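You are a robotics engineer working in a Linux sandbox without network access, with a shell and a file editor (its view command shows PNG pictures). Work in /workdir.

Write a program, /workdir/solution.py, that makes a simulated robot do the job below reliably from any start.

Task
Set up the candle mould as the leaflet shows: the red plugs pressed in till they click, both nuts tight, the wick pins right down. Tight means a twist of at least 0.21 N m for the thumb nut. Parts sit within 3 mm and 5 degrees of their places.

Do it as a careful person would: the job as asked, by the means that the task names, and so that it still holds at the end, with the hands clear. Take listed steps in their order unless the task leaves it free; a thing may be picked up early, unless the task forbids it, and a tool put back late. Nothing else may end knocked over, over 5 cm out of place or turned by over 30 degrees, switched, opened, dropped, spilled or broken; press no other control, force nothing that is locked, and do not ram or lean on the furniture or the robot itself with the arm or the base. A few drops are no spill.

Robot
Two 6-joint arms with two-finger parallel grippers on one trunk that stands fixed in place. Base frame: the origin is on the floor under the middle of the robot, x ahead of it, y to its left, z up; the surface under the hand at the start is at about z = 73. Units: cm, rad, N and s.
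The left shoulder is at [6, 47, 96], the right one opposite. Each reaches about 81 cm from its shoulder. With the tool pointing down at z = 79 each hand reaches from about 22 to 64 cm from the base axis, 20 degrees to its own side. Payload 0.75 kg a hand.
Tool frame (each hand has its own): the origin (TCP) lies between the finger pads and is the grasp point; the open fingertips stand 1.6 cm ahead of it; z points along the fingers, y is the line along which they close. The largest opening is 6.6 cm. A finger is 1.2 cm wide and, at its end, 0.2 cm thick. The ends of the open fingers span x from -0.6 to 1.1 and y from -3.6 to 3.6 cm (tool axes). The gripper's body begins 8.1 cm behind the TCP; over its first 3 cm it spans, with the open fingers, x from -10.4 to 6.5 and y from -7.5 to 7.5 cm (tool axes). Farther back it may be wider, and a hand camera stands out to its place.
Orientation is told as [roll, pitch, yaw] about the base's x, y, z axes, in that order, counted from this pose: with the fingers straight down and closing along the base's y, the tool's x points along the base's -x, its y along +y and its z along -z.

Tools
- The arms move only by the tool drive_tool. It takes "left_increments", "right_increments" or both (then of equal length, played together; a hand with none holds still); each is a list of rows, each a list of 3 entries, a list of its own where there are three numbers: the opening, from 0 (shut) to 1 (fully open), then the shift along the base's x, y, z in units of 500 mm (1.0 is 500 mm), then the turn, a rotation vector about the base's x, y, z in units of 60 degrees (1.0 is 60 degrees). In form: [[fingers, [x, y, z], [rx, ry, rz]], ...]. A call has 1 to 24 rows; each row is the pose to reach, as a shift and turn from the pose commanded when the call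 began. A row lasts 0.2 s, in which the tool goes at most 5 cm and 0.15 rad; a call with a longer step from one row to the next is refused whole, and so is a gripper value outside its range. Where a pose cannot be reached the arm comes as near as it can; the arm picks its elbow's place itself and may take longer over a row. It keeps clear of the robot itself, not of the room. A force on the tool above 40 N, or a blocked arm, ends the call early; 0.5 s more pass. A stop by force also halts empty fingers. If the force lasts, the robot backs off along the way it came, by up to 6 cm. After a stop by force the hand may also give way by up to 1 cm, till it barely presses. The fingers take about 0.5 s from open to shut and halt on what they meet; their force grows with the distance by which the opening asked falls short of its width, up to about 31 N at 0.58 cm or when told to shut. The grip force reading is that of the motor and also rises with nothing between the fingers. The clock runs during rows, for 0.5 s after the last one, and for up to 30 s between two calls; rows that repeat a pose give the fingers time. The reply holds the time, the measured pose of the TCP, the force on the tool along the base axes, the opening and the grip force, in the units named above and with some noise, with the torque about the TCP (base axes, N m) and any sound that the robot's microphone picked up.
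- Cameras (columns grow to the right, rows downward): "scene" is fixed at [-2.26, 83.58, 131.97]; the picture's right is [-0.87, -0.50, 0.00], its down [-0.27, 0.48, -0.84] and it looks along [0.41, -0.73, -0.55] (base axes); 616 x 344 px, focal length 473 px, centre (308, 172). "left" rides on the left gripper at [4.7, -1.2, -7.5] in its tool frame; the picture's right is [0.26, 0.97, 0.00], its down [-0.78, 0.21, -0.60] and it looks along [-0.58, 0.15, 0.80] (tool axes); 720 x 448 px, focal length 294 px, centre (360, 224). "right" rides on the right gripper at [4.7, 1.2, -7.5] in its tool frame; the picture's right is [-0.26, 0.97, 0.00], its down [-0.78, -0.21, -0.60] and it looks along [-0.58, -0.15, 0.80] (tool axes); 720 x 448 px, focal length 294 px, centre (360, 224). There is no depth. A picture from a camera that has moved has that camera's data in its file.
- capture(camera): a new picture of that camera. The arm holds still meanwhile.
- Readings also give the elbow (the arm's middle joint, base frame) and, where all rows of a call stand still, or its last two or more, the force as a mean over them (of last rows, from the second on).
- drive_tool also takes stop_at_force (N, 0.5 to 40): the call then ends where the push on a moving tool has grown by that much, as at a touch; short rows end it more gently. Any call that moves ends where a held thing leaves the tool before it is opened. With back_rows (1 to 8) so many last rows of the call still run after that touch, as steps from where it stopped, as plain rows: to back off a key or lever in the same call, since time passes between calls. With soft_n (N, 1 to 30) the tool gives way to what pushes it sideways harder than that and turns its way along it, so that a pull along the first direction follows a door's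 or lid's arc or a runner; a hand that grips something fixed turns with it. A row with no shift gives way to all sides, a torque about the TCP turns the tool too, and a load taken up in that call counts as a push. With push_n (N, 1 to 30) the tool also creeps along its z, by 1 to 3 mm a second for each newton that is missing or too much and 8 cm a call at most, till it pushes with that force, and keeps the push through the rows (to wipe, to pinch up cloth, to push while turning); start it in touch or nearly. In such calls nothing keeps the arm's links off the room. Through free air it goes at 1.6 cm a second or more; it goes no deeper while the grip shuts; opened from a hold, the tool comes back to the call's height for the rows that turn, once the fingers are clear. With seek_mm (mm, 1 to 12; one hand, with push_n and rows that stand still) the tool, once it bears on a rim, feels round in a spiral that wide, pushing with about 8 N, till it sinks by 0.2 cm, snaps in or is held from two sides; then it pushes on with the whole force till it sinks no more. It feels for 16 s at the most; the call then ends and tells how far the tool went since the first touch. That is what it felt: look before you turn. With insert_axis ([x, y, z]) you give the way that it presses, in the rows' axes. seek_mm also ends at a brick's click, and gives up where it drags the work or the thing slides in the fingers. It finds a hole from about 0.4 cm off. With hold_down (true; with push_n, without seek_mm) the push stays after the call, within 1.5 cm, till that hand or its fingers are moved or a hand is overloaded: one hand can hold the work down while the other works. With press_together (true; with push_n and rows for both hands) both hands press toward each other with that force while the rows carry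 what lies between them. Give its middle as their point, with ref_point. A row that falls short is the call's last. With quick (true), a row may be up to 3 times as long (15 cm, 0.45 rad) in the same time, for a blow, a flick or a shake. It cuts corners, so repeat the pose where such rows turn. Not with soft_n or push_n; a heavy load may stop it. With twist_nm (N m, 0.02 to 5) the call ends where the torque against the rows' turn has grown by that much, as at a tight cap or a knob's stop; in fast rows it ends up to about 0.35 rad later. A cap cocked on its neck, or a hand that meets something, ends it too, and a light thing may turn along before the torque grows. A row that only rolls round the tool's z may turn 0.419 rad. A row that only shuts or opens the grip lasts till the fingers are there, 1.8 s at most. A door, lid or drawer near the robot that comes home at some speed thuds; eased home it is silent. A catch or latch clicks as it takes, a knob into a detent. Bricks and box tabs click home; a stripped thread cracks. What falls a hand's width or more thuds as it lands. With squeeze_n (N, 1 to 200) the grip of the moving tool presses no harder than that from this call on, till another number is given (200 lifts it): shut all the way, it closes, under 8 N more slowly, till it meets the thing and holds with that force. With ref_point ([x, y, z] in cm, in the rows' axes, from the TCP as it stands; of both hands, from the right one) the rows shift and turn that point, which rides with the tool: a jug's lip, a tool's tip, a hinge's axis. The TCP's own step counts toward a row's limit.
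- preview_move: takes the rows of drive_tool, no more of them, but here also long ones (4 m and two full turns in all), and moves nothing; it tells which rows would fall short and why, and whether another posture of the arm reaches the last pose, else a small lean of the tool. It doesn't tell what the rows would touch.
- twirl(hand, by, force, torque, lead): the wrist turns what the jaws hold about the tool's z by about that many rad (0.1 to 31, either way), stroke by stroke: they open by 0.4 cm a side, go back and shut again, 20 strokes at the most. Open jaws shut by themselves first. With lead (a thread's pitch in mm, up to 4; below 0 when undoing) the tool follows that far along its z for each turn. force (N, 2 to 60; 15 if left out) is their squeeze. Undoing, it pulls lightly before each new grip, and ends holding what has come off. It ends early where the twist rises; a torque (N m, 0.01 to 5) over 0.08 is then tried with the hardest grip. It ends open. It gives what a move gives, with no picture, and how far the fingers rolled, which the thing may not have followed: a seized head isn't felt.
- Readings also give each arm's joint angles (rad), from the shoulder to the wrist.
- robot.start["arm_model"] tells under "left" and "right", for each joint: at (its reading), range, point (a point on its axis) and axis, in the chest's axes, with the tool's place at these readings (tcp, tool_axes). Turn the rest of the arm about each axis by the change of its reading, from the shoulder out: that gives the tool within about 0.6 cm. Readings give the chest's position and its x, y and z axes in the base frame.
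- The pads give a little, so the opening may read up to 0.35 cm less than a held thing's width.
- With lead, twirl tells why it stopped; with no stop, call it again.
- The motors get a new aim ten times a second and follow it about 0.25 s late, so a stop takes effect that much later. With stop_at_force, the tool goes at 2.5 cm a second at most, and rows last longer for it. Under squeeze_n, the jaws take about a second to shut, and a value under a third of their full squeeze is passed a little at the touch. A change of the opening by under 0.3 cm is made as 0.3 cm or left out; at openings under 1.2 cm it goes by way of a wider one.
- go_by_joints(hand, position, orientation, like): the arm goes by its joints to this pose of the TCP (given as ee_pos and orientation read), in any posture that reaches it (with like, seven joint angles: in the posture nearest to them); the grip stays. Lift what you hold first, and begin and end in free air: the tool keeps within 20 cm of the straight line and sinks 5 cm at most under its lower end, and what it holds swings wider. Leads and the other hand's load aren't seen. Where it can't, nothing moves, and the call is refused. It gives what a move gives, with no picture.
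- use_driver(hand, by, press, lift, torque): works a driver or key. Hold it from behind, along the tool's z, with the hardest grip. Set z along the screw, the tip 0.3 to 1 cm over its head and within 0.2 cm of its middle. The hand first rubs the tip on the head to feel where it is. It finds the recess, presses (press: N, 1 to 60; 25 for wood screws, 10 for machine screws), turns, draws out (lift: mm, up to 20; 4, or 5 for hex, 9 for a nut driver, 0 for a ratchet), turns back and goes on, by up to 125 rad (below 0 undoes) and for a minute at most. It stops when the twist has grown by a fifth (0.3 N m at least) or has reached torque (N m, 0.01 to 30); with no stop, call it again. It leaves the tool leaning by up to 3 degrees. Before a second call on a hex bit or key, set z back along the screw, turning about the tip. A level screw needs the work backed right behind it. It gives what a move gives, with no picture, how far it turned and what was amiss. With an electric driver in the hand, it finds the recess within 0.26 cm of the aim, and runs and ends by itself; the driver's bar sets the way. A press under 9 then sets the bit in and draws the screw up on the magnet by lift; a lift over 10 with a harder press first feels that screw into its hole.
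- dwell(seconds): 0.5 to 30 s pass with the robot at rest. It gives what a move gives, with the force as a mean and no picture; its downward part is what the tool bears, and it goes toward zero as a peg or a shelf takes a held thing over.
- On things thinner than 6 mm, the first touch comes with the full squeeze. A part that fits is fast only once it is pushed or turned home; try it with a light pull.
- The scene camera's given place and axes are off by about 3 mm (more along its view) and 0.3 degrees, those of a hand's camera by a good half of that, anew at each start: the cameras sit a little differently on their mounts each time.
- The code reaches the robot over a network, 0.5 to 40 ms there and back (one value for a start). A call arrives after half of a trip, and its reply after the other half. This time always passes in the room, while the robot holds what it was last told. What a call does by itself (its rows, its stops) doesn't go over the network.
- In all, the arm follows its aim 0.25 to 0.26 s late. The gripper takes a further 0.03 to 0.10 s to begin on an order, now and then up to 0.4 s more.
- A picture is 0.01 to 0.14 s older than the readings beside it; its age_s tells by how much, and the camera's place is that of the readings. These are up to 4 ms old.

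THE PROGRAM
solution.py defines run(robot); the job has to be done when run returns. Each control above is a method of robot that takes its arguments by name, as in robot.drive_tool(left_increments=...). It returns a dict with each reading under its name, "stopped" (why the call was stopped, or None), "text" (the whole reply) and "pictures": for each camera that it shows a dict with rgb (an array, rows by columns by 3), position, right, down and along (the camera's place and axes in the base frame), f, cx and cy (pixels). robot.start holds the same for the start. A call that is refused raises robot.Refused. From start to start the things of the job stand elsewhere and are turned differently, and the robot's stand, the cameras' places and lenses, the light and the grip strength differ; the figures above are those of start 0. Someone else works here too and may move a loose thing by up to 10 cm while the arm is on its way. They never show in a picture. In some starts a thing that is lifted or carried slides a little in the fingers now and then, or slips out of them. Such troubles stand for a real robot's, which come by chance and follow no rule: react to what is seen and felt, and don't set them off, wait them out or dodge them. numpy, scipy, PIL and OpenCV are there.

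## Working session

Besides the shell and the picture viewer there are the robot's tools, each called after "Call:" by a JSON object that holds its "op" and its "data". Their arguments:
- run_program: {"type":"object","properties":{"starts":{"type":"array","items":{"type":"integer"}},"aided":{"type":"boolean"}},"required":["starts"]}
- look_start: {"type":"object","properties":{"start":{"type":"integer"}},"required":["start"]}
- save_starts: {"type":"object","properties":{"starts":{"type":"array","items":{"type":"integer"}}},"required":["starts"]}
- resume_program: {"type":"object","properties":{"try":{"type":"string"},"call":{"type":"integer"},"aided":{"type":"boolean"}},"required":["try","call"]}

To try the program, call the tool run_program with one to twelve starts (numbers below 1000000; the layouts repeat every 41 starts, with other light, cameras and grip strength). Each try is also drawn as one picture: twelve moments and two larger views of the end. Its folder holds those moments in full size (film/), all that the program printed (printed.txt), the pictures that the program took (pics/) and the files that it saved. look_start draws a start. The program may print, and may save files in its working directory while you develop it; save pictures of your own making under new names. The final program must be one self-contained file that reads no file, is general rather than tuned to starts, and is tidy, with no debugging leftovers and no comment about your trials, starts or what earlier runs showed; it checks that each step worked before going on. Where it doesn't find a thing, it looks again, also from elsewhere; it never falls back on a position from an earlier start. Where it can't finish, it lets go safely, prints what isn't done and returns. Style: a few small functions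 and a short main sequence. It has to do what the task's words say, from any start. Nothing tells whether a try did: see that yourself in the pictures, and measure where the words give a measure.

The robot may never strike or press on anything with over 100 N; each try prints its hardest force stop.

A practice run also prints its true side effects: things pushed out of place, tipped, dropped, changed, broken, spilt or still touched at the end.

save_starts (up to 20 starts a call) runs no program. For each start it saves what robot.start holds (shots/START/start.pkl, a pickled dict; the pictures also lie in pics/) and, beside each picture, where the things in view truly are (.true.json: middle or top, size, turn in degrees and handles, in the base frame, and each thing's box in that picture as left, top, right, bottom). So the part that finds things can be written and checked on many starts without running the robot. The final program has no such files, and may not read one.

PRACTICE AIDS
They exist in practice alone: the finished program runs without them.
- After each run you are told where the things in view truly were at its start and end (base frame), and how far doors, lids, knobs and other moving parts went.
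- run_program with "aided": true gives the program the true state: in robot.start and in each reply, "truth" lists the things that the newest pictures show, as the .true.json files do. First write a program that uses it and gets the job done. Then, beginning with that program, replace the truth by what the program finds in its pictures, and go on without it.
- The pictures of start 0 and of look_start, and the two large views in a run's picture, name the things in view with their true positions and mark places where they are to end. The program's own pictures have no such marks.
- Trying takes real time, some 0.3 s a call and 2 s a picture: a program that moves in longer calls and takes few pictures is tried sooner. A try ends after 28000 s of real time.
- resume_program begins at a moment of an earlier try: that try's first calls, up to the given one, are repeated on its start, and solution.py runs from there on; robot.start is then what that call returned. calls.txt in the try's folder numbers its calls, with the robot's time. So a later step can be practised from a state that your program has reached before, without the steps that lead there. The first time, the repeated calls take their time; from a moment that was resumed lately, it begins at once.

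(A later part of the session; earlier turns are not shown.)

View /workdir/v/a.png

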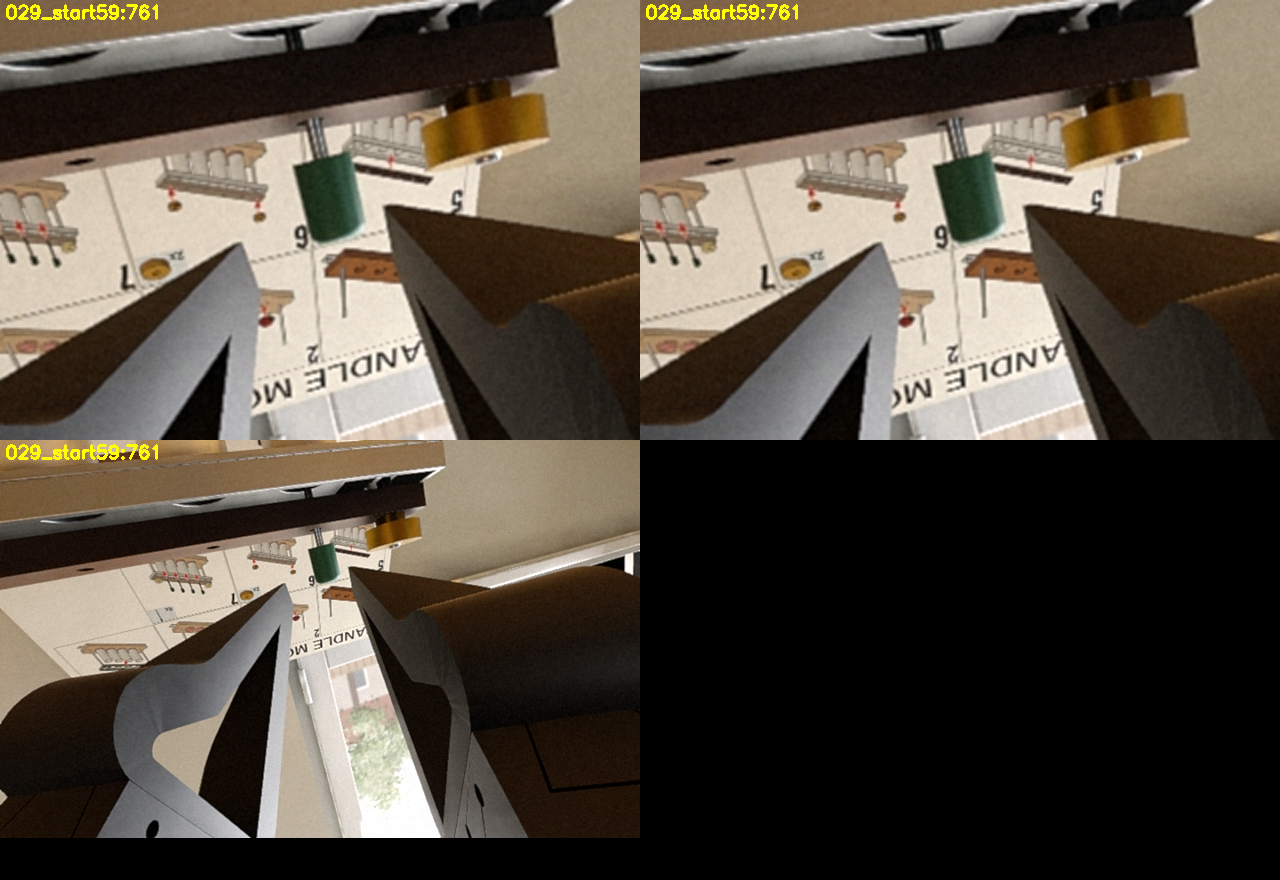

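```bash
cd /workdir; wc -l src/*.py; cat src/a_geo.py src/b_see.py
```

```text
  262 src/a_geo.py
  164 src/b_see.py
  364 src/c_arm.py
  356 src/d_bench.py
  241 src/e_plan.py
  470 src/f_job.py
 1857 total
"""Sets up the candle mould: plugs, tubes, pan, bar, nuts and pins, in the leaflet's order.

Lengths are in cm, angles in rad, and poses are 4 x 4 matrices. The work frame has its origin
on the table under the middle of the mould's base, y along the base and z up. Each arm
calibrates itself from what its camera sees of the base, and all parts are found and measured
by fitting their outlines to the pictures.
"""
from contextlib import suppress
from dataclasses import dataclass
from heapq import heappop, heappush
from itertools import islice, product, takewhile
from math import dist

import cv2
import numpy as np
from numpy.linalg import inv, norm
from scipy.ndimage import gaussian_filter1d, maximum_filter
from scipy.spatial import ConvexHull
from scipy.spatial.transform import Rotation

DEG = np.pi / 180
UP = np.array([0.0, 0.0, 1.0])
TABLE_HEIGHT = 73.0
RANDOM = np.random.default_rng(0)


class Trouble(Exception):
    """A step could not be done."""


# ---------------------------------------------------------------- poses

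def pose(shift=(0, 0, 0), turn=(0, 0, 0)):
    T = np.eye(4)
    T[:3, :3] = cv2.Rodrigues(np.array(turn, float))[0]
    T[:3, 3] = shift
    return T


def about(axis, angle):
    return pose(turn=np.eye(3)[axis] * angle)


def nudge(x):
    return pose(x[:3], x[3:])


def swing(T):
    """The rotation vector of a pose."""
    return Rotation.from_matrix(T[:3, :3]).as_rotvec()


def offset(T):
    """The shift and the rotation vector of a pose: the inverse of nudge."""
    return np.r_[T[:3, 3], swing(T)]


def apply(T, points):
    return np.asarray(points) @ T[:3, :3].T + T[:3, 3]


def heading(T):
    return np.arctan2(T[1, 0], T[0, 0])


def bearing(T, point):
    """The heading from a pose's origin toward a point."""
    return np.arctan2(point[1] - T[1, 3], point[0] - T[0, 3])


def flat(x, y, z=0.0, yaw=0.0):
    return pose((x, y, z), UP * yaw)


def upright(T):
    return T[2, 2] > 0.9


def spread(*sigmas):
    return np.diag(np.square(np.concatenate([np.ravel(s) for s in sigmas])))


def carried(doubt, T):
    """A doubt about a pose, given in the axes of T, in the axes that T is given in."""
    R, lever = T[:3, :3], np.cross(np.eye(3), T[:3, 3])
    A = np.block([[R, lever @ R], [0 * R, R]])
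    return A @ doubt @ A.T


DOWN = np.diag([-1.0, 1.0, -1.0, 1.0])


def pointing(yaw, tilt):
    """The tool's attitude with the fingers leaning from straight down toward the heading yaw."""
    return about(2, yaw) @ about(1, -tilt) @ DOWN


# ---------------------------------------------------------------- shapes

ANY, DARK, BRIGHT = (0, 0, 0), (0.6, 0.6, 0.5), (-0.6, -0.6, -0.5)
RED, GREEN = (-0.4, 0.9, 0.3), (0.9, 0.1, 0.3)


def box(x, y, z):
    return np.array([(a, b, c) for a in x for b in y for c in z], float)


def drum(radius, z, y=0.0):
    a = np.arange(10) * np.pi / 5
    return np.array([(radius * np.cos(t), y + radius * np.sin(t), h) for t in a for h in z])


def faces(corners):
    """The planes that bound a convex solid, repeated to a fixed number."""
    planes = ConvexHull(corners).equations
    _, first = np.unique(planes.round(4), axis=0, return_index=True)
    return np.resize(planes[first], (16, 4))


def edge(points, along, outward, tone):
    """Rows of an outline: a point, its tangent, its outward direction and the tone inside."""
    return np.hstack(np.broadcast_arrays(points, along, outward, np.array(tone, float)))


def ring(radius, z, count, tone=ANY, y=0.0):
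    a = (np.arange(count) + 0.5) * 2 * np.pi / count
    out = np.stack([np.cos(a), np.sin(a), 0 * a], 1)
    return edge(out * radius + (0, y, z), np.cross(UP, out), out, tone)


def line(a, b, count, outward, tone=ANY):
    a, b = np.array(a, float), np.array(b, float)
    steps = (np.arange(count)[:, None] + 0.5) / count
    return edge(a + steps * (b - a), (b - a) / norm(b - a), outward, tone)


def oblong(x, y, z, count, tone=ANY):
    sides = [line((s * x, -y, z), (s * x, y, z), count, (s, 0, 0), tone) for s in (-1, 1)]
    ends = [line((-x, s * y, z), (x, s * y, z), 6, (0, s, 0), tone) for s in (-1, 1)]
    return np.vstack(sides + ends)


class Shape:
    """Convex solids, the sharp edges on them, and upright rods (y, radius, foot, top, tone)."""

    def __init__(self, solids, edges, rods=()):
        self.solids = solids
        self.faces = np.array([faces(s) for s in solids])
        self.edges = np.vstack(edges)
        self.rods = rods

    def outline(self, eye):
        rows = [self.edges]
        for y, radius, foot, top, tone in self.rods:
            toward = np.arctan2(eye[1] - y, eye[0])
            half = np.arccos(min(1.0, radius / np.hypot(eye[0], eye[1] - y)))
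            for a in (toward - half, toward + half):
                out = np.array([np.cos(a), np.sin(a), 0])
                at = out * radius + (0, y, 0)
                rows.append(line(at + UP * foot, at + UP * top, 3 + int(top - foot), out, tone))
        return np.vstack(rows)

    def placed(self, T):
        return self.faces @ inv(T)


HOLES = (-7.5, -2.5, 2.5, 7.5)
POSTS = (-11.8, 11.8)
POST_TOP, BLOCK_TOP, TUBE_LENGTH = 15.2, 5.5, 8.5

BASE = Shape(
    [box((-3.75, 3.75), (-13.5, 13.5), (0, 2))] + [drum(0.4, (2, POST_TOP), y) for y in POSTS],
    [oblong(3.75, 13.5, 2, 24)] + [ring(1.25, 2, 14, DARK, y) for y in HOLES],
    [(y, 0.4, 2.3, POST_TOP - 0.2, ANY) for y in POSTS])
PLUG = Shape(
    [drum(1.2, (0, 0.8)), drum(2, (0.8, 1.43)), drum(1.45, (1.43, 2.35))],
    [ring(2, 1.43, 32), ring(2, 0.8, 32), ring(1.27, 2.35, 20), ring(1.05, 0, 20)],
    [(0, 1.2, 0.2, 0.75, ANY), (0, 1.45, 1.5, 2.15, ANY)])
TUBE = Shape(
    [drum(1.75, (0, TUBE_LENGTH))],
    [ring(1.53, TUBE_LENGTH, 32, DARK), ring(1.75, TUBE_LENGTH, 32), ring(1.75, 0, 24)],
    [(0, 1.75, 0.3, TUBE_LENGTH - 0.3, ANY)])
PAN = Shape(
    [box((-2.6, 2.6), (-13.5, 13.5), (0, 0.33))]
    + [box((s * 2.45, s * 2.6), (-13.5, 13.5), (0, 1.4)) for s in (-1, 1)]
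    + [box((-2.6, 2.6), (y - 0.08, y + 0.08), (0, 1.4)) for y in (-13.42, -10.4, 10.4, 13.42)],
    [oblong(2.6, 13.5, 1.4, 24)] + [ring(1.35, 0.33, 14, ANY, y) for y in HOLES]
    + [ring(0.5, 0.33, 10, ANY, y) for y in POSTS])
BAR = Shape(
    [box((-1, 1), (-13.5, 13.5), (0, 1.2))],
    [oblong(1, 13.5, z, 24) for z in (0, 1.2)] + [ring(0.27, 1.2, 6, DARK, y) for y in HOLES]
    + [ring(0.48, 1.2, 10, ANY, y) for y in POSTS])
NUT = Shape(
    [drum(0.8, (0, 0.5)), drum(1.5, (0.5, 1.5))],
    [ring(1.475, z, 32) for z in (0.5, 1.5)] + [ring(0.41, 1.5, 14, DARK), ring(0.51, 0, 14, DARK), ring(0.79, 0, 14)],
    [(0, 1.475, 0.6, 1.4, ANY)])
PIN = Shape([drum(0.2, (0, 11.13)), drum(0.7, (11.13, 13))], [ring(0.6, 12.9, 12, GREEN), ring(0.7, 11.13, 12, GREEN)],
            [(0, 0.7, 11.3, 12.7, GREEN), (0, 0.2, 0.2, 10.9, ANY)])
BLOCK = Shape([box((-1.68, 1.68), (-6.9, 6.9), (0, BLOCK_TOP))],
              [oblong(1.68, 6.9, BLOCK_TOP, 12), oblong(1.68, 6.9, 0, 12, DARK)])
STAND = faces(box((-30, 18.2), (-100, 100), (0, 83)))[None]     # the robot's own, in its base frame
BOARD = np.array([(0, -21, 0.64), (0, 21, 0.64), (14.9, 21, 26.6), (14.9, -21, 26.6)])
LEAFLET = Shape([np.vstack([BOARD, box((0, 19), (-21, 21), (0,))])],
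                [line(a, b, 24, a + b - 2 * BOARD.mean(0)) for a, b in zip(BOARD, np.roll(BOARD, 1, 0))])

TIP = np.array([0.5, 0.0, 1.52])
FINGER = [np.vstack([box((-0.03, 1.02), (-0.06, 0.3), (1.52,)), box((-2.3, 1.8), (0.4, 2.4), (-4.5,))]),
          np.vstack([box((-2.3, 3.2), (0.4, 3.9), (-4.6, -6)), box((-2.7, 2.7), (0.4, 3.9), (-8.1,))])]
BODY = [box((-2.7, 3.0), (-7.5, 7.5), (-8.1, -11.5)), box((-3.5, 3.5), (-3.5, 3.5), (-11, -22)),
        box((-10.4, 0), (-2.3, 2.3), (-9.5, -14.5))]
FINGER_FACES = np.array([faces(corners) for corners in FINGER])
BODY_FACES = np.array([faces(corners) for corners in BODY])


def finger_poses(width):
    return [np.diag([1, s, 1, 1]) @ pose((0, width / 2, 0)) for s in (-1, 1)]


def hand_faces(width):
    return np.vstack([BODY_FACES] + [FINGER_FACES @ inv(T) for T in finger_poses(width)])


def fingertips(width):
    """The outline of the fingertips as the hand's own camera sees it."""
    edges = []
    for s, T in zip((-1, 1), finger_poses(width)):
        far, near, back, outer, heel = apply(T, [(-0.02, -0.06, 1.51), (1, -0.06, 1.5), (-0.73, 0.13, -0.5),
                                                 (0.91, 0.31, 1.5), (1.3, 1.05, -0.35)])
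        edges += [line(far, near, 8, (0, -s, 1), DARK), line(far, back, 8, (-1, -s, 0), DARK),
                  line(outer, heel, 8, (1, s, 1), DARK)]
    return Shape(BODY, edges)


def skin(solids, spacing):
    """Points all over the surfaces of these solids."""
    points = []
    for corners in solids:
        for a, b, c in corners[ConvexHull(corners).simplices]:
            n = int(max(norm(a - b), norm(b - c), norm(c - a)) / spacing * 1.5) + 1
            points += [a + (i * (b - a) + j * (c - a)) / n for i in range(n + 1) for j in range(n + 1 - i)]
    points = np.vstack([*solids, points])
    return points[np.unique(np.rint(points / spacing), axis=0, return_index=True)[1]]


def distances(points, solids):
    """For each solid, how far the nearest of the points stays outside it."""
    centre = (points.min(0) + points.max(0)) / 2
    gaps = (solids @ np.r_[centre, 1]).max(1) - norm(points - centre, axis=1).max()
    near = solids[gaps < 3].astype(np.float32)
    gaps[gaps < 3] = (near[..., :3] @ points.T.astype(np.float32) + near[..., 3:]).max(1).min(1)
    return gaps


def hidden(points, eye, solids, margin):
    """Which points lie behind or within one of the solids, grown by the margin."""
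    at = solids[..., :3] @ points.T + solids[..., 3:] - margin
    rate = solids[..., :3] @ (eye - points).T
    with np.errstate(divide="ignore", invalid="ignore"):
        crossing = -at / rate
    enter = np.where(rate < 0, crossing, 0).max(1)
    leave = np.where(rate >= 0, crossing, 1).min(1)
    return (np.maximum(enter, 0) < np.minimum(leave, 1)).any(0)


# ---------------------------------------------------------------- seeing

class View:
    """A picture, the pose of its camera, the solids of the hand that stand in its way, and the arm's joint angles."""

    def __init__(self, picture, camera, screens, joints=None):
        self.rgb = picture["rgb"]
        self.image = cv2.GaussianBlur(self.rgb.astype(np.float32) / 255, (0, 0), 0.7)
        self.focal = picture["f"]
        self.centre = np.array([picture["cx"], picture["cy"]]) - 0.5
        self.camera = camera
        self.screens = screens
        self.joints = joints

    def project(self, points):
        local = apply(inv(self.camera), points)
        return local[..., :2] / np.maximum(local[..., 2:], 1e-3) * self.focal + self.centre

    def sample(self, pixels):
        return cv2.remap(self.image, pixels.astype(np.float32), None, cv2.INTER_LINEAR,
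                         borderMode=cv2.BORDER_REPLICATE)

    def shows(self, points, solids=()):
        """Which points are within the picture and clear of the robot and of these solids."""
        pixels = self.project(points)
        seen = ((pixels > 4) & (pixels < np.array(self.rgb.shape[1::-1]) - 5)).all(1)
        screens = np.vstack([self.screens @ inv(self.camera), *solids])
        seen[seen] = ~hidden(points[seen], self.camera[:3, 3], screens, 0.1)
        return seen


def probe(view, shape, T, solids, reach):
    """For each visible point of an outline: how its image moves across the edge with the pose,
    and how strong an edge the picture has at each half pixel within reach of it."""
    eye = apply(inv(T), view.camera[:3, 3])
    rows = shape.outline(eye)
    rows = rows[~hidden(rows[:, :3], eye, shape.faces, -0.03)]
    rows = rows[view.shows(apply(T, rows[:, :3]), solids)]
    steps = np.arange(-2 * reach - 1, 2 * reach + 2) / 2
    if not len(rows):
        return np.zeros((0, 6)), np.zeros((0, len(steps) - 2))
    points, along, outward, tone = np.split(rows, 4, axis=1)
    pixels = view.project(apply(T, points))
    moves = np.stack([view.project(apply(T, points + 1e-4 * e)) - pixels for e in np.eye(3)], 2) / 1e-4
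    tangent = np.einsum("nij,nj->ni", moves, along)
    tangent /= norm(tangent, axis=1, keepdims=True) + 1e-9
    normal = tangent[:, ::-1] * (1, -1)
    slope = np.einsum("ni,nij->nj", normal, moves)
    sign = np.sign((slope * outward).sum(1, keepdims=True))
    normal, slope = normal * sign, slope * sign
    across = pixels[:, None] + normal[:, None] * steps[:, None]
    colours = sum(view.sample(across + s * tangent[:, None]) for s in (-1, 0, 1)) / 3
    change = colours[:, 2:] - colours[:, :-2]
    strength = np.where(tone.any(1, keepdims=True), np.einsum("nkc,nc->nk", change, tone), norm(change, axis=2))
    return np.hstack([slope, np.cross(points, slope)]), np.maximum(strength, 0)


def probe_all(views, *rest):
    return [np.vstack(block) for block in zip(*(probe(view, *rest) for view in views))]


def nearest_edges(strength, reach):
    """The distance in pixels to the likeliest edge of each profile, and how far to trust it."""
    left, mid, right = strength[:, :-2], strength[:, 1:-1], strength[:, 2:]
    steps = (np.arange(mid.shape[1]) - mid.shape[1] // 2) / 2
    peaks = mid * ((mid >= right) & (mid > left))
    best = np.argmax(np.sqrt(peaks) * np.exp(-0.7 * (steps / reach) ** 2), 1)
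    a, b, c, peak = (v[np.arange(len(best)), best] for v in (left, mid, right, peaks))
    return steps[best] + 0.25 * np.clip((a - c) / (a - 2 * b + c - 1e-9), -2, 2), np.minimum(peak / 0.035, 1) ** 2


def search(views, shape, T, doubt, solids):
    """Narrows a wide doubt about a pose by trying random poses against the pictures' edges."""
    x, scatter = np.zeros(6), doubt
    for _ in range(6):
        slopes, _ = probe_all(views, shape, T @ nudge(x), solids, 1)
        width = np.sqrt(((slopes @ scatter) * slopes).sum(1).mean()) if len(slopes) else 0
        if width < 1.2:
            break
        reach = int(min(3 * width + 2, 60))
        slopes, strength = probe_all(views, shape, T @ nudge(x), solids, reach)
        strength = gaussian_filter1d(strength / (strength + 0.04), width / 3, axis=1)
        tries = RANDOM.multivariate_normal(np.zeros(6), scatter, 2500, check_valid="ignore")
        tries[0] = 0
        cells = np.clip(np.rint(2 * (tries @ slopes.T + reach)), 0, 4 * reach).astype(int)
        score = strength[np.arange(len(slopes)), cells].mean(1)
        score -= 0.002 * (((x + tries) @ inv(doubt)) * (x + tries)).sum(1)
        elite = tries[np.argsort(-score)[:40]]
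        x = x + elite[0]
        scatter = 0.7 * (elite - elite[0]).T @ (elite - elite[0]) / len(elite)
    return x


@dataclass
class Fit:
    pose: np.ndarray
    match: float            # the share of the visible outline that lies on edges of the pictures
    count: int              # how many points of the outline are visible
    weight: np.ndarray      # what the pictures alone tell about the pose: normal matrix ...
    pull: np.ndarray        # ... and right-hand side


def fit(views, shape, T, doubt, solids=()):
    """The pose near T (doubt: its covariance, in its own axes) at which the outline fits the views."""
    x = search(views, shape, T, doubt, solids)
    for reach in (4, 3, 2, 2):
        slopes, strength = probe_all(views, shape, T @ nudge(x), solids, reach)
        gaps, trust = nearest_edges(strength, reach)
        step = np.zeros(6)
        for _ in range(4):
            weights = trust / (1 + ((gaps - slopes @ step) / (0.3 * reach)) ** 2)
            weight, pull = slopes.T @ (slopes * weights[:, None]), slopes.T @ (weights * gaps)
            step = np.linalg.solve(weight + inv(doubt), pull - inv(doubt) @ x)
        x = x + step
    match = (np.sqrt(trust) * (abs(gaps - slopes @ step) < 1)).sum() / max(len(gaps), 1)
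    return Fit(T @ nudge(x), match, len(gaps), weight, pull - weight @ step)


CELL = 0.15


def edge_map(views, corner, size, z):
    """The edges of the views laid onto the plane at height z, as doubled directions, and averaged."""
    x, y = np.meshgrid(*(corner[k] + CELL * np.arange(int(size[k] / CELL)) for k in (0, 1)), indexing="ij")
    points = np.stack([x, y, np.full_like(x, z)], -1)
    total, cover = np.zeros(x.shape + (2,), np.float32), np.full(x.shape, 0.5, np.float32)
    for view in views:
        rough = points[::6, ::6]
        seen = view.shows(rough.reshape(-1, 3)).reshape(rough.shape[:2]).astype(np.uint8)
        if not seen.any():
            continue
        seen = cv2.resize(cv2.erode(seen, None), None, fx=6, fy=6, interpolation=cv2.INTER_NEAREST)
        seen = seen[:len(x), :x.shape[1]]
        image = view.sample(view.project(points))
        gx, gy = cv2.Sobel(image, -1, 0, 1), cv2.Sobel(image, -1, 1, 0)
        doubled = np.dstack([(gx * gx - gy * gy).sum(2), 2 * (gx * gy).sum(2)])
        total += doubled * (seen / (np.hypot(*doubled.transpose(2, 0, 1)) + 0.15))[..., None]
        cover += seen
    return total / cover[..., None]


def candidates(views, shape, attitudes, z, area, count, blur=1.0):
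    """The poses, each one of these attitudes shifted within the area, whose edges near height z best match the views."""
    edges = cv2.GaussianBlur(edge_map(views, *area, z), (0, 0), blur)
    best, choice = np.zeros(edges.shape[:2]), np.zeros(edges.shape[:2], int)
    for index, T in enumerate(attitudes):
        rows = shape.outline(apply(inv(T), (1, 0, 100)))
        rows = rows[abs(apply(T, rows[:, :3])[:, 2] - z) < 1.15]
        cells = np.rint(apply(T, rows[:, :3])[:, :2] / CELL).astype(int)
        half = abs(cells).max()
        u, v, _ = T[:3, :3] @ rows[:, 3:6].T
        stencil = np.zeros((2, 2 * half + 1, 2 * half + 1), np.float32)
        np.add.at(stencil, (slice(None), *(cells + half).T), np.array([v * v - u * u, -2 * u * v]) / (u @ u + v @ v))
        score = sum(cv2.filter2D(edges[..., k], -1, stencil[k], borderType=cv2.BORDER_CONSTANT) for k in (0, 1))
        choice[score > best], best = index, np.maximum(score, best)
    peaks = sorted(zip(*np.nonzero((best == maximum_filter(best, 15)) & (best > 0.02))), key=lambda p: -best[p])
    return [flat(*(area[0] + CELL * np.array(p))) @ attitudes[choice[p]] for p in peaks[:count]]


def headings(first, last, step, T=np.eye(4)):
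    """A pose turned about the vertical by each of these angles, given in degrees."""
    return [about(2, angle * DEG) @ T for angle in range(first, last, step)]
```

```bash
cd /workdir; cat src/c_arm.py
```

```text
# ---------------------------------------------------------------- arms

UPPER_ARM = np.array([5.955, 0.0, 30.0])
FOREARM, HAND = 30.0, 19.98
LIMITS = np.array([(-3, 3), (-1.75, 1.2), (0.36, 3), (-3, 3), (0.18, 2.16), (-3, 3)])
RESERVE = np.array([0.1, 0.07, 0.2, 0.1, 0.08, 0.1])       # what a plan leaves of them


def links(q):
    """The poses of the elbow, the wrist and the tool, from the shoulder."""
    elbow = about(2, q[0]) @ about(1, q[1]) @ pose(UPPER_ARM, (0, q[2], 0))
    wrist = elbow @ pose(UP * FOREARM, UP * q[3]) @ about(1, q[4])
    return elbow, wrist, wrist @ pose(UP * HAND, UP * q[5])


def joints_for(tool):
    """The joint angles for a tool pose given from the shoulder; the elbow straightens if it is too far."""
    wrist = tool[:3, 3] - HAND * tool[:3, 2]
    upper, kink = norm(UPPER_ARM), np.arctan2(UPPER_ARM[0], UPPER_ARM[2])
    bend = np.arccos(np.clip((wrist @ wrist - upper ** 2 - FOREARM ** 2) / (2 * upper * FOREARM), -1, 1))
    waist = np.arctan2(wrist[1], wrist[0])
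    lean = np.arctan2(np.hypot(*wrist[:2]), wrist[2]) - np.arctan2(FOREARM * np.sin(bend), upper + FOREARM * np.cos(bend))
    M = (about(2, waist) @ about(1, lean + bend)).T @ tool
    return np.array([waist, lean - kink, bend + kink, np.arctan2(M[1, 2], M[0, 2]),
                     np.arccos(np.clip(M[2, 2], -1, 1)), np.arctan2(M[2, 1], -M[2, 0])])


FINGER_SKIN = np.vstack([skin(FINGER[:1], 0.55), skin(FINGER[1:], 0.9)])
BODY_SKIN = skin(BODY + [box((2, 6.5), (-2.1, 2.1), (-7.3, -9.5))], 1.3)
FOREARM_BOX = box((-3, 3), (-3, 3), (-3, FOREARM + 3))
FOREARM_FACES, FOREARM_SKIN = faces(FOREARM_BOX)[None], skin([FOREARM_BOX], 3)
FULL_WIDTH = 6.6
BACK = pose((0, 0, -5))
HOVER, STRIDE = 1.9, 2.0    # how high a part is held over its place, and the step in which its way is planned
HAND_SKIN = np.vstack([BODY_SKIN[::3]] + [apply(T, FINGER_SKIN[::3]) for T in finger_poses(FULL_WIDTH)])
STIFFNESS = np.array([90, 210, 280, 50, 85, 35])    # N m / rad
SLACK = np.array([0.010, 0.0, 0.012, 0.008, 0.010, 0.008])     # a joint's move that surely breaks its friction


def allowed(q, reserve=0):
    """Whether the joints are within their limits and the hand is clear of the robot's stand."""
    if (q < LIMITS[:, 0] + reserve * RESERVE).any() or (q > LIMITS[:, 1] - reserve * RESERVE).any():
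        return False
    x, _, z = apply(links(q)[2], HAND_SKIN).T - 0.5 * reserve
    return not ((x < 12) & (z < -13)).any()


def arc_length(step):
    """About how far the hand goes with this step of the joints."""
    return np.maximum(norm(step[..., :3], axis=-1) * 45, norm(step[..., 3:], axis=-1) * 28)


def jacobian(q, point):
    """How a point of the tool moves, and how the tool turns, with each joint."""
    here = links(q)[2] @ pose(point)
    moved = [links(q + 1e-5 * e)[2] @ pose(point) for e in np.eye(6)]
    return np.transpose([np.r_[(T - here)[:3, 3], swing(T @ inv(here))] for T in moved]) / 1e-5


def lag(q, way):
    """How far each joint stays behind its aim when it comes from this side: by weight and by friction."""
    lever = jacobian(q, (0, 0, -10))[2]
    weight = lever * (0, 0.5, 0.3, 1.1, 0.5, 0) + (0, 4.2, 0, 0, 0, 0)
    friction = np.array([4.5, 0.24 * abs(lever[1]), 7, 2, 2.5, 4])
    return (weight + friction * way) / 1000


def read_pose(reply, side):
    roll, pitch, yaw = reply[side + "_orientation"]
    return pose(reply[side + "_ee_pos"], UP * yaw) @ about(1, pitch) @ about(0, roll) @ DOWN


def camera_pose(picture):
    u, _, vt = np.linalg.svd(np.transpose([picture["right"], picture["down"], picture["along"]]))
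    T = pose(picture["position"])
    T[:3, :3] = u @ vt
    return T


class Geometry:
    """Where an arm's tool truly is, in the work frame, for the joint angles that it reads.

    The unknown errors are the joints' zeros, the pose of the shoulder and that of the tool."""
    PRIOR = spread([2.2 * DEG] * 6, [4, 4, 0.6], [0.3 * DEG, 0.3 * DEG, 5 * DEG], [0.3] * 3, [0.3 * DEG] * 3)
    JITTER = spread([0.03] * 3, [0.07 * DEG] * 3)

    def __init__(self, shoulder):
        self.shoulder = shoulder
        self.errors = np.zeros(18)
        self.doubt = self.PRIOR
        self.sightings = []

    def root(self):
        return self.shoulder @ nudge(self.errors[6:12])

    def tool(self, q, errors=None):
        e = self.errors if errors is None else errors
        return self.shoulder @ nudge(e[6:12]) @ links(q + e[:6])[2] @ nudge(e[12:])

    def joints(self, tool, reserve=0):
        """The readings that put the tool there, or None where the arm doesn't reach."""
        q = joints_for(inv(self.root()) @ tool @ inv(nudge(self.errors[12:]))) - self.errors[:6]
        return q if allowed(q, reserve) else None

    def sensitivity(self, q):
        """How the errors move the tool, as shifts and turns about the work frame's origin."""
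        back = inv(self.tool(q))
        return np.transpose([offset(self.tool(q, self.errors + 1e-3 * e) @ back) / 1e-3 for e in np.eye(18)])

    def learn(self, q, seen, found):
        """Takes in a fit of the base, by which the tool stood at the pose seen for these readings."""
        damp = inv(np.eye(6) + found.weight @ self.JITTER)
        self.sightings.append((q, seen, self.sensitivity(q), damp @ found.weight, damp @ found.pull))
        self.solve()

    def solve(self):
        for _ in range(3):
            normal, rest = inv(self.PRIOR), -inv(self.PRIOR) @ self.errors
            for q, seen, slopes, weight, pull in self.sightings:
                miss = offset(self.tool(q) @ inv(seen))
                trust = 1 / (1 + miss @ weight @ miss / 40)
                normal = normal + trust * slopes.T @ weight @ slopes
                rest = rest - trust * slopes.T @ (weight @ miss + pull)
            self.doubt = inv(normal)
            self.errors = self.errors + self.doubt @ rest


class Stopped(Trouble):
    """The robot ended a move early."""


class Arm:
    """One arm with its camera. Its joints are soft and stick, so each is aimed past where it is to go."""

    def __init__(self, robot, side):
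        start = robot.start
        self.robot, self.side = robot, side
        self.mount = pose(np.round(np.add(start["chest position"], start["arm_model"][side]["point"][1]), 1))
        self.sign = np.sign(self.mount[1, 3])
        self.rest = joints_for(pose((23, -4 * self.sign, 8)) @ pointing(-0.2 * self.sign, 0))
        self.geometry = Geometry(pose(-UP * TABLE_HEIGHT) @ self.mount)
        self.lens = inv(read_pose(start, side)) @ camera_pose(start["pictures"][side])
        self.way = np.zeros(6)          # the side from which each joint came last
        self.trim = np.zeros(6)         # what its aim needs here beyond the usual lag
        self.opening = FULL_WIDTH
        self.held, self.hold, self.grip = None, None, None
        self.heard = ""
        self.read(start)
        self.goal, self.aim = self.q, self.q + lag(self.q, 0)

    def read(self, reply):
        self.reply = reply
        self.q = joints_for(inv(self.mount) @ read_pose(reply, self.side))
        self.width = reply[self.side + "_grip_width"]
        self.heard += reply.get("text", "").partition("heard:")[2].split("\n")[0]

    def tool(self):
        return self.geometry.tool(self.q)

    def restart(self):
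        """Gives the arm an absolute aim where it stands, so that all later shifts count from a known pose."""
        T = self.mount @ links(self.q + lag(self.q, 0))[2]
        M = T @ DOWN
        angles = np.round([np.arctan2(M[2, 1], M[2, 2]), -np.arcsin(M[2, 0]), heading(M)], 3).tolist()
        told = {self.side + "_ee_pos": T[:3, 3].round(2).tolist(), self.side + "_orientation": angles}
        try:
            self.read(self.robot.go_by_joints(hand=self.side, position=told[self.side + "_ee_pos"], orientation=angles,
                                              like=self.reply[self.side + "_joint angles"]))
            self.goal, self.aim = self.q, joints_for(inv(self.mount) @ read_pose(told, self.side))
        except self.robot.Refused:
            self.goal = self.aim = self.q

    def send(self, aims, **options):
        """Plays these joint aims, one a row."""
        rows = [self.aim]
        for aim in aims:
            step = offset(inv(links(rows[-1])[2]) @ links(aim)[2])
            count = int(max(norm(step[:3]) / 4.5, norm(step[3:]) / 0.14)) + 1
            rows += list(np.linspace(rows[-1], aim, count + 1)[1:])
        for first in range(1, len(rows), 22):
            start, increments = links(self.aim)[2], []
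            for self.aim in rows[first:first + 22]:
                T = links(self.aim)[2]
                increments.append([self.opening / FULL_WIDTH, ((T - start)[:3, 3] / 50).tolist(),
                                   (swing(T @ inv(start)) / (60 * DEG)).tolist()])
            self.read(self.robot.drive_tool(**{self.side + "_increments": increments}, **options))
            if self.reply["stopped"] or "out of reach" in self.reply["text"]:
                print("    STOP", [l for l in self.reply["text"].split("\n") if not l.startswith(("left_", "right_", "time", "chest"))])  #D
                why = self.reply["stopped"] or f"out of the {self.side} arm's reach"
                self.restart()
                raise Stopped(why)

    def follow(self, path, pace=3.5, **options):
        """Goes through these joint angles at up to pace cm a row, easing in and out."""
        path = np.array([self.goal, *path])
        steps = np.diff(path, axis=0)
        marks = np.r_[0, np.cumsum(arc_length(steps) + 1e-6)]
        count = int(marks[-1] / pace) + 2
        speeds = np.minimum(np.minimum(np.arange(count) + 1, count - np.arange(count) - 0.3), 2)
        aims = []
        for mark in marks[-1] * np.cumsum(speeds) / speeds.sum():
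            leg = steps[min(np.searchsorted(marks, mark), len(steps)) - 1]
            self.way = np.where(abs(leg) > 0.001, np.sign(leg), self.way * 0.5)
            self.goal = np.array([np.interp(mark, marks, joint) for joint in path.T])
            aims.append(self.goal + lag(self.goal, self.way) + self.trim)
        self.send(aims + aims[-1:], **options)

    def glide(self, *poses, pace=1.5, **options):
        """Takes the tool along straight lines through these poses."""
        legs = [self.line(a, b) for a, b in zip([self.geometry.tool(self.goal), *poses], poses)]
        if None in legs:
            raise Trouble(f"out of the {self.side} arm's reach")
        self.follow(sum(legs, []), pace, **options)

    def back_off(self):
        """Draws the fingers back along themselves, or else upward, if the arm can."""
        T = self.tool()
        path = self.line(T, T @ BACK) or self.line(T, pose(UP * 4) @ T)
        if path:
            self.follow(path, 1.5)

    def settle(self, T, points, tolerance):
        """Comes down onto a pose, and again with a better aim, till these points of the tool are in place."""
        self.glide(pose(UP * 0.7) @ T)
        above, goal = self.goal, self.geometry.joints(T)
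        if goal is None:
            raise Trouble(f"out of the {self.side} arm's reach")
        run_up = goal + np.where(above < goal, -1, 1) * np.maximum(abs(above - goal), SLACK)
        log = []  #D
        for attempt in range(1, 10):
            self.follow([run_up, goal], 0.3)
            miss = norm((apply(self.tool(), points) - apply(T, points)) * (1, 1, 0.5), axis=1).max()
            log.append(round(float(miss) * 10, 1))  #D
            if miss > 1:
                raise Trouble(f"something is in the {self.side} hand's way")
            if miss < tolerance * (0.9 + 0.1 * attempt) or attempt == 9:
                break
            self.trim += (self.goal - self.q) / (attempt + 0.4)
        print("       settle", log)  #D

    def press(self, point, force):
        """Stays where it was sent, but bears down at a point of the tool with this force."""
        load = -force * jacobian(self.goal, point)[2] / 100 / STIFFNESS
        aim = self.goal + lag(self.goal, self.way) + self.trim + load
        self.send(list(np.linspace(self.aim, aim, 3 + int(force / 5))[1:]) + [aim])

    def open(self, width):
        self.opening = min(width, FULL_WIDTH)
        self.send([self.aim])

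    def close(self, force):
        self.opening = 0
        self.send([self.aim], squeeze_n=force)

    def grips(self, hold):
        """Whether the shut fingers have something between them that is wide enough for this hold."""
        return self.opening == 0 and self.width > hold.grip.span - 1.7

    def look(self):
        picture = self.robot.capture(camera=self.side)["pictures"][self.side]
        return View(picture, self.tool() @ self.lens, hand_faces(self.width) @ self.lens, self.q)

    def align_lens(self):
        """Sets the camera's place on the hand right, by where it sees the fingertips."""
        view = self.look()
        view.camera, view.screens = self.lens, view.screens[:0]
        tips = fit([view], fingertips(self.width), np.eye(4), spread([0.2, 0.2, 0.25], [0.05 * DEG] * 3))
        print(self.side, "tips", offset(tips.pose)[:3].round(2), round(tips.match, 2))  #D
        self.lens = inv(tips.pose) @ self.lens

    def solids(self):
        """The hand and the forearm where they stand."""
        forearm = self.geometry.root() @ links(self.q + self.geometry.errors[:6])[0]
        return np.vstack([hand_faces(self.width) @ inv(self.tool()), FOREARM_FACES @ inv(forearm)])

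    def gaps(self, q, solids, width=None, load=True):
        """How far the arm at these angles, with what it holds, stays from each solid."""
        tool = self.geometry.tool(q)
        forearm = self.geometry.root() @ links(q + self.geometry.errors[:6])[0]
        fingers = np.vstack([apply(tool @ T, FINGER_SKIN) for T in finger_poses(self.width if width is None else width)])
        gaps = [distances(fingers, solids), distances(apply(tool, BODY_SKIN), solids) - 0.3,
                distances(apply(forearm, FOREARM_SKIN), solids) - 2]
        if self.held and load:
            gaps.append(distances(apply(tool @ self.grip, self.held.kind.skin), solids))
        return np.min(gaps, 0)

    def line(self, start, end):
        """Joint angles that take the tool straight from one pose to another, or None."""
        move = offset(inv(start) @ end)
        count = int(max(norm(move[:3]) / 1.5, norm(move[3:]) / 0.08)) + 1
        path = [self.geometry.joints(start @ nudge(move * k / count)) for k in range(1, count + 1)]
        return None if any(q is None for q in path) else path

    def raised(self, T, height):
        """The tool's pose lifted to this height, and drawn toward the shoulder as far as that needs."""
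        back = (self.geometry.root() - T)[:3, 3] * (1, 1, 0)
        vias = (pose(UP * max(0, height - T[2, 3]) + back * share) @ T for share in np.arange(0, 0.4, 0.03))
        return next((via for via in vias if self.geometry.joints(via, 0.7) is not None), T)

    def climb(self, q, height, solids):
        """A clear way from these joint angles up to a height, or None. The shoulder lifts what a line can't reach."""
        T, floor = self.geometry.tool(q), min(self.gaps(q, solids).min() - 0.25, 0.8)
        if height <= T[2, 3]:
            return [q]
        for first in (T, T @ BACK):
            path = self.line(T, first)
            if path:
                path += self.line(first, self.raised(first, height)) or []
                while self.geometry.tool(path[-1])[2, 3] < height - 1 and allowed(path[-1]):
                    path.append(path[-1] - (0, 0.04, 0, 0, 0, 0))
                if all(self.gaps(each, solids).min() > floor for each in path):
                    return path
        return None

    def route(self, goal, solids, lowest):
        """The lowest way to these joint angles that keeps well clear: up, across and down. Or None."""
        best, best_gap = None, 0.3
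        for height in np.arange(lowest, 40, 4):
            up, down = self.climb(self.q, height, solids), self.climb(goal, height, solids)
            if up and down:
                level = np.linspace(up[-1], down[-1], int(norm(down[-1] - up[-1]) / 0.04) + 2)
                gap = min(self.gaps(q, solids).min() if allowed(q) else 0 for q in level)
                if gap > best_gap:
                    best, best_gap = up + down[::-1] + [goal], gap
                if gap > 1.6:
                    break
        return best

    def low_route(self, goal, solids, edge):
        """A way for the held part that goes round things rather than over them, so that it can't fall far. Or None.

        It is searched on a grid: along the straight way, aside and up. The part stays beyond x = edge."""
        straight = np.linspace(self.q, goal, int(arc_length(goal - self.q) / STRIDE) + 2)
        tools = [self.geometry.tool(q) for q in straight]
        levels = [(self.held.kind.bottom(T @ self.grip) - HOVER) / STRIDE for T in tools]
        aside = about(2, bearing(tools[0], tools[-1][:3, 3]))[:3, 1]
        first, last = (0, 0, max(0, round(levels[0]))), (len(tools) - 1, 0, max(0, round(levels[-1])))
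        floor = min(1.0, *(self.gaps(q, solids).min() for q in (self.q, goal))) - 0.25
        heap, paths = [(0, 0, first, ())], {(): []}
        while heap and len(paths) < 5000:
            _, cost, cell, before = heappop(heap)
            if cell in paths:
                continue
            along, across, up = cell
            T = pose(STRIDE * (across * aside + (up - levels[along]) * UP)) @ tools[along]
            q = self.geometry.joints(T, 0.3)
            path = paths[cell] = paths[before] + [q]
            if q is None or before and arc_length(q - path[-2]) > 6 * STRIDE or across and T[0, 3] < edge:
                continue
            gap = self.gaps(q, solids).min()
            if gap < (floor if cell[:2] in (first[:2], last[:2]) else 1.2):
                continue
            if cell == last:
                path = [self.q, *path[1:-1], goal]
                return path[1:] if all(self.gaps((a + b) / 2, solids).min() > floor for a, b in zip(path, path[1:])) else None
            for step in product((0, 1), (-1, 0, 1), (-1, 0, 1)):
                then = tuple(map(sum, zip(cell, step)))
                if then not in paths and then[0] <= last[0] and abs(then[1]) < 11 and 0 <= then[2] < 14:
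                    total = cost + dist(cell, then) * (1 + 0.6 * then[2] + 4 * max(0, 1.8 - gap))
                    rest = dist(then, last) + 0.3 * abs(last[2] ** 2 - then[2] ** 2)
                    heappush(heap, (total + 1.3 * rest, total, then, cell))
        return None
```

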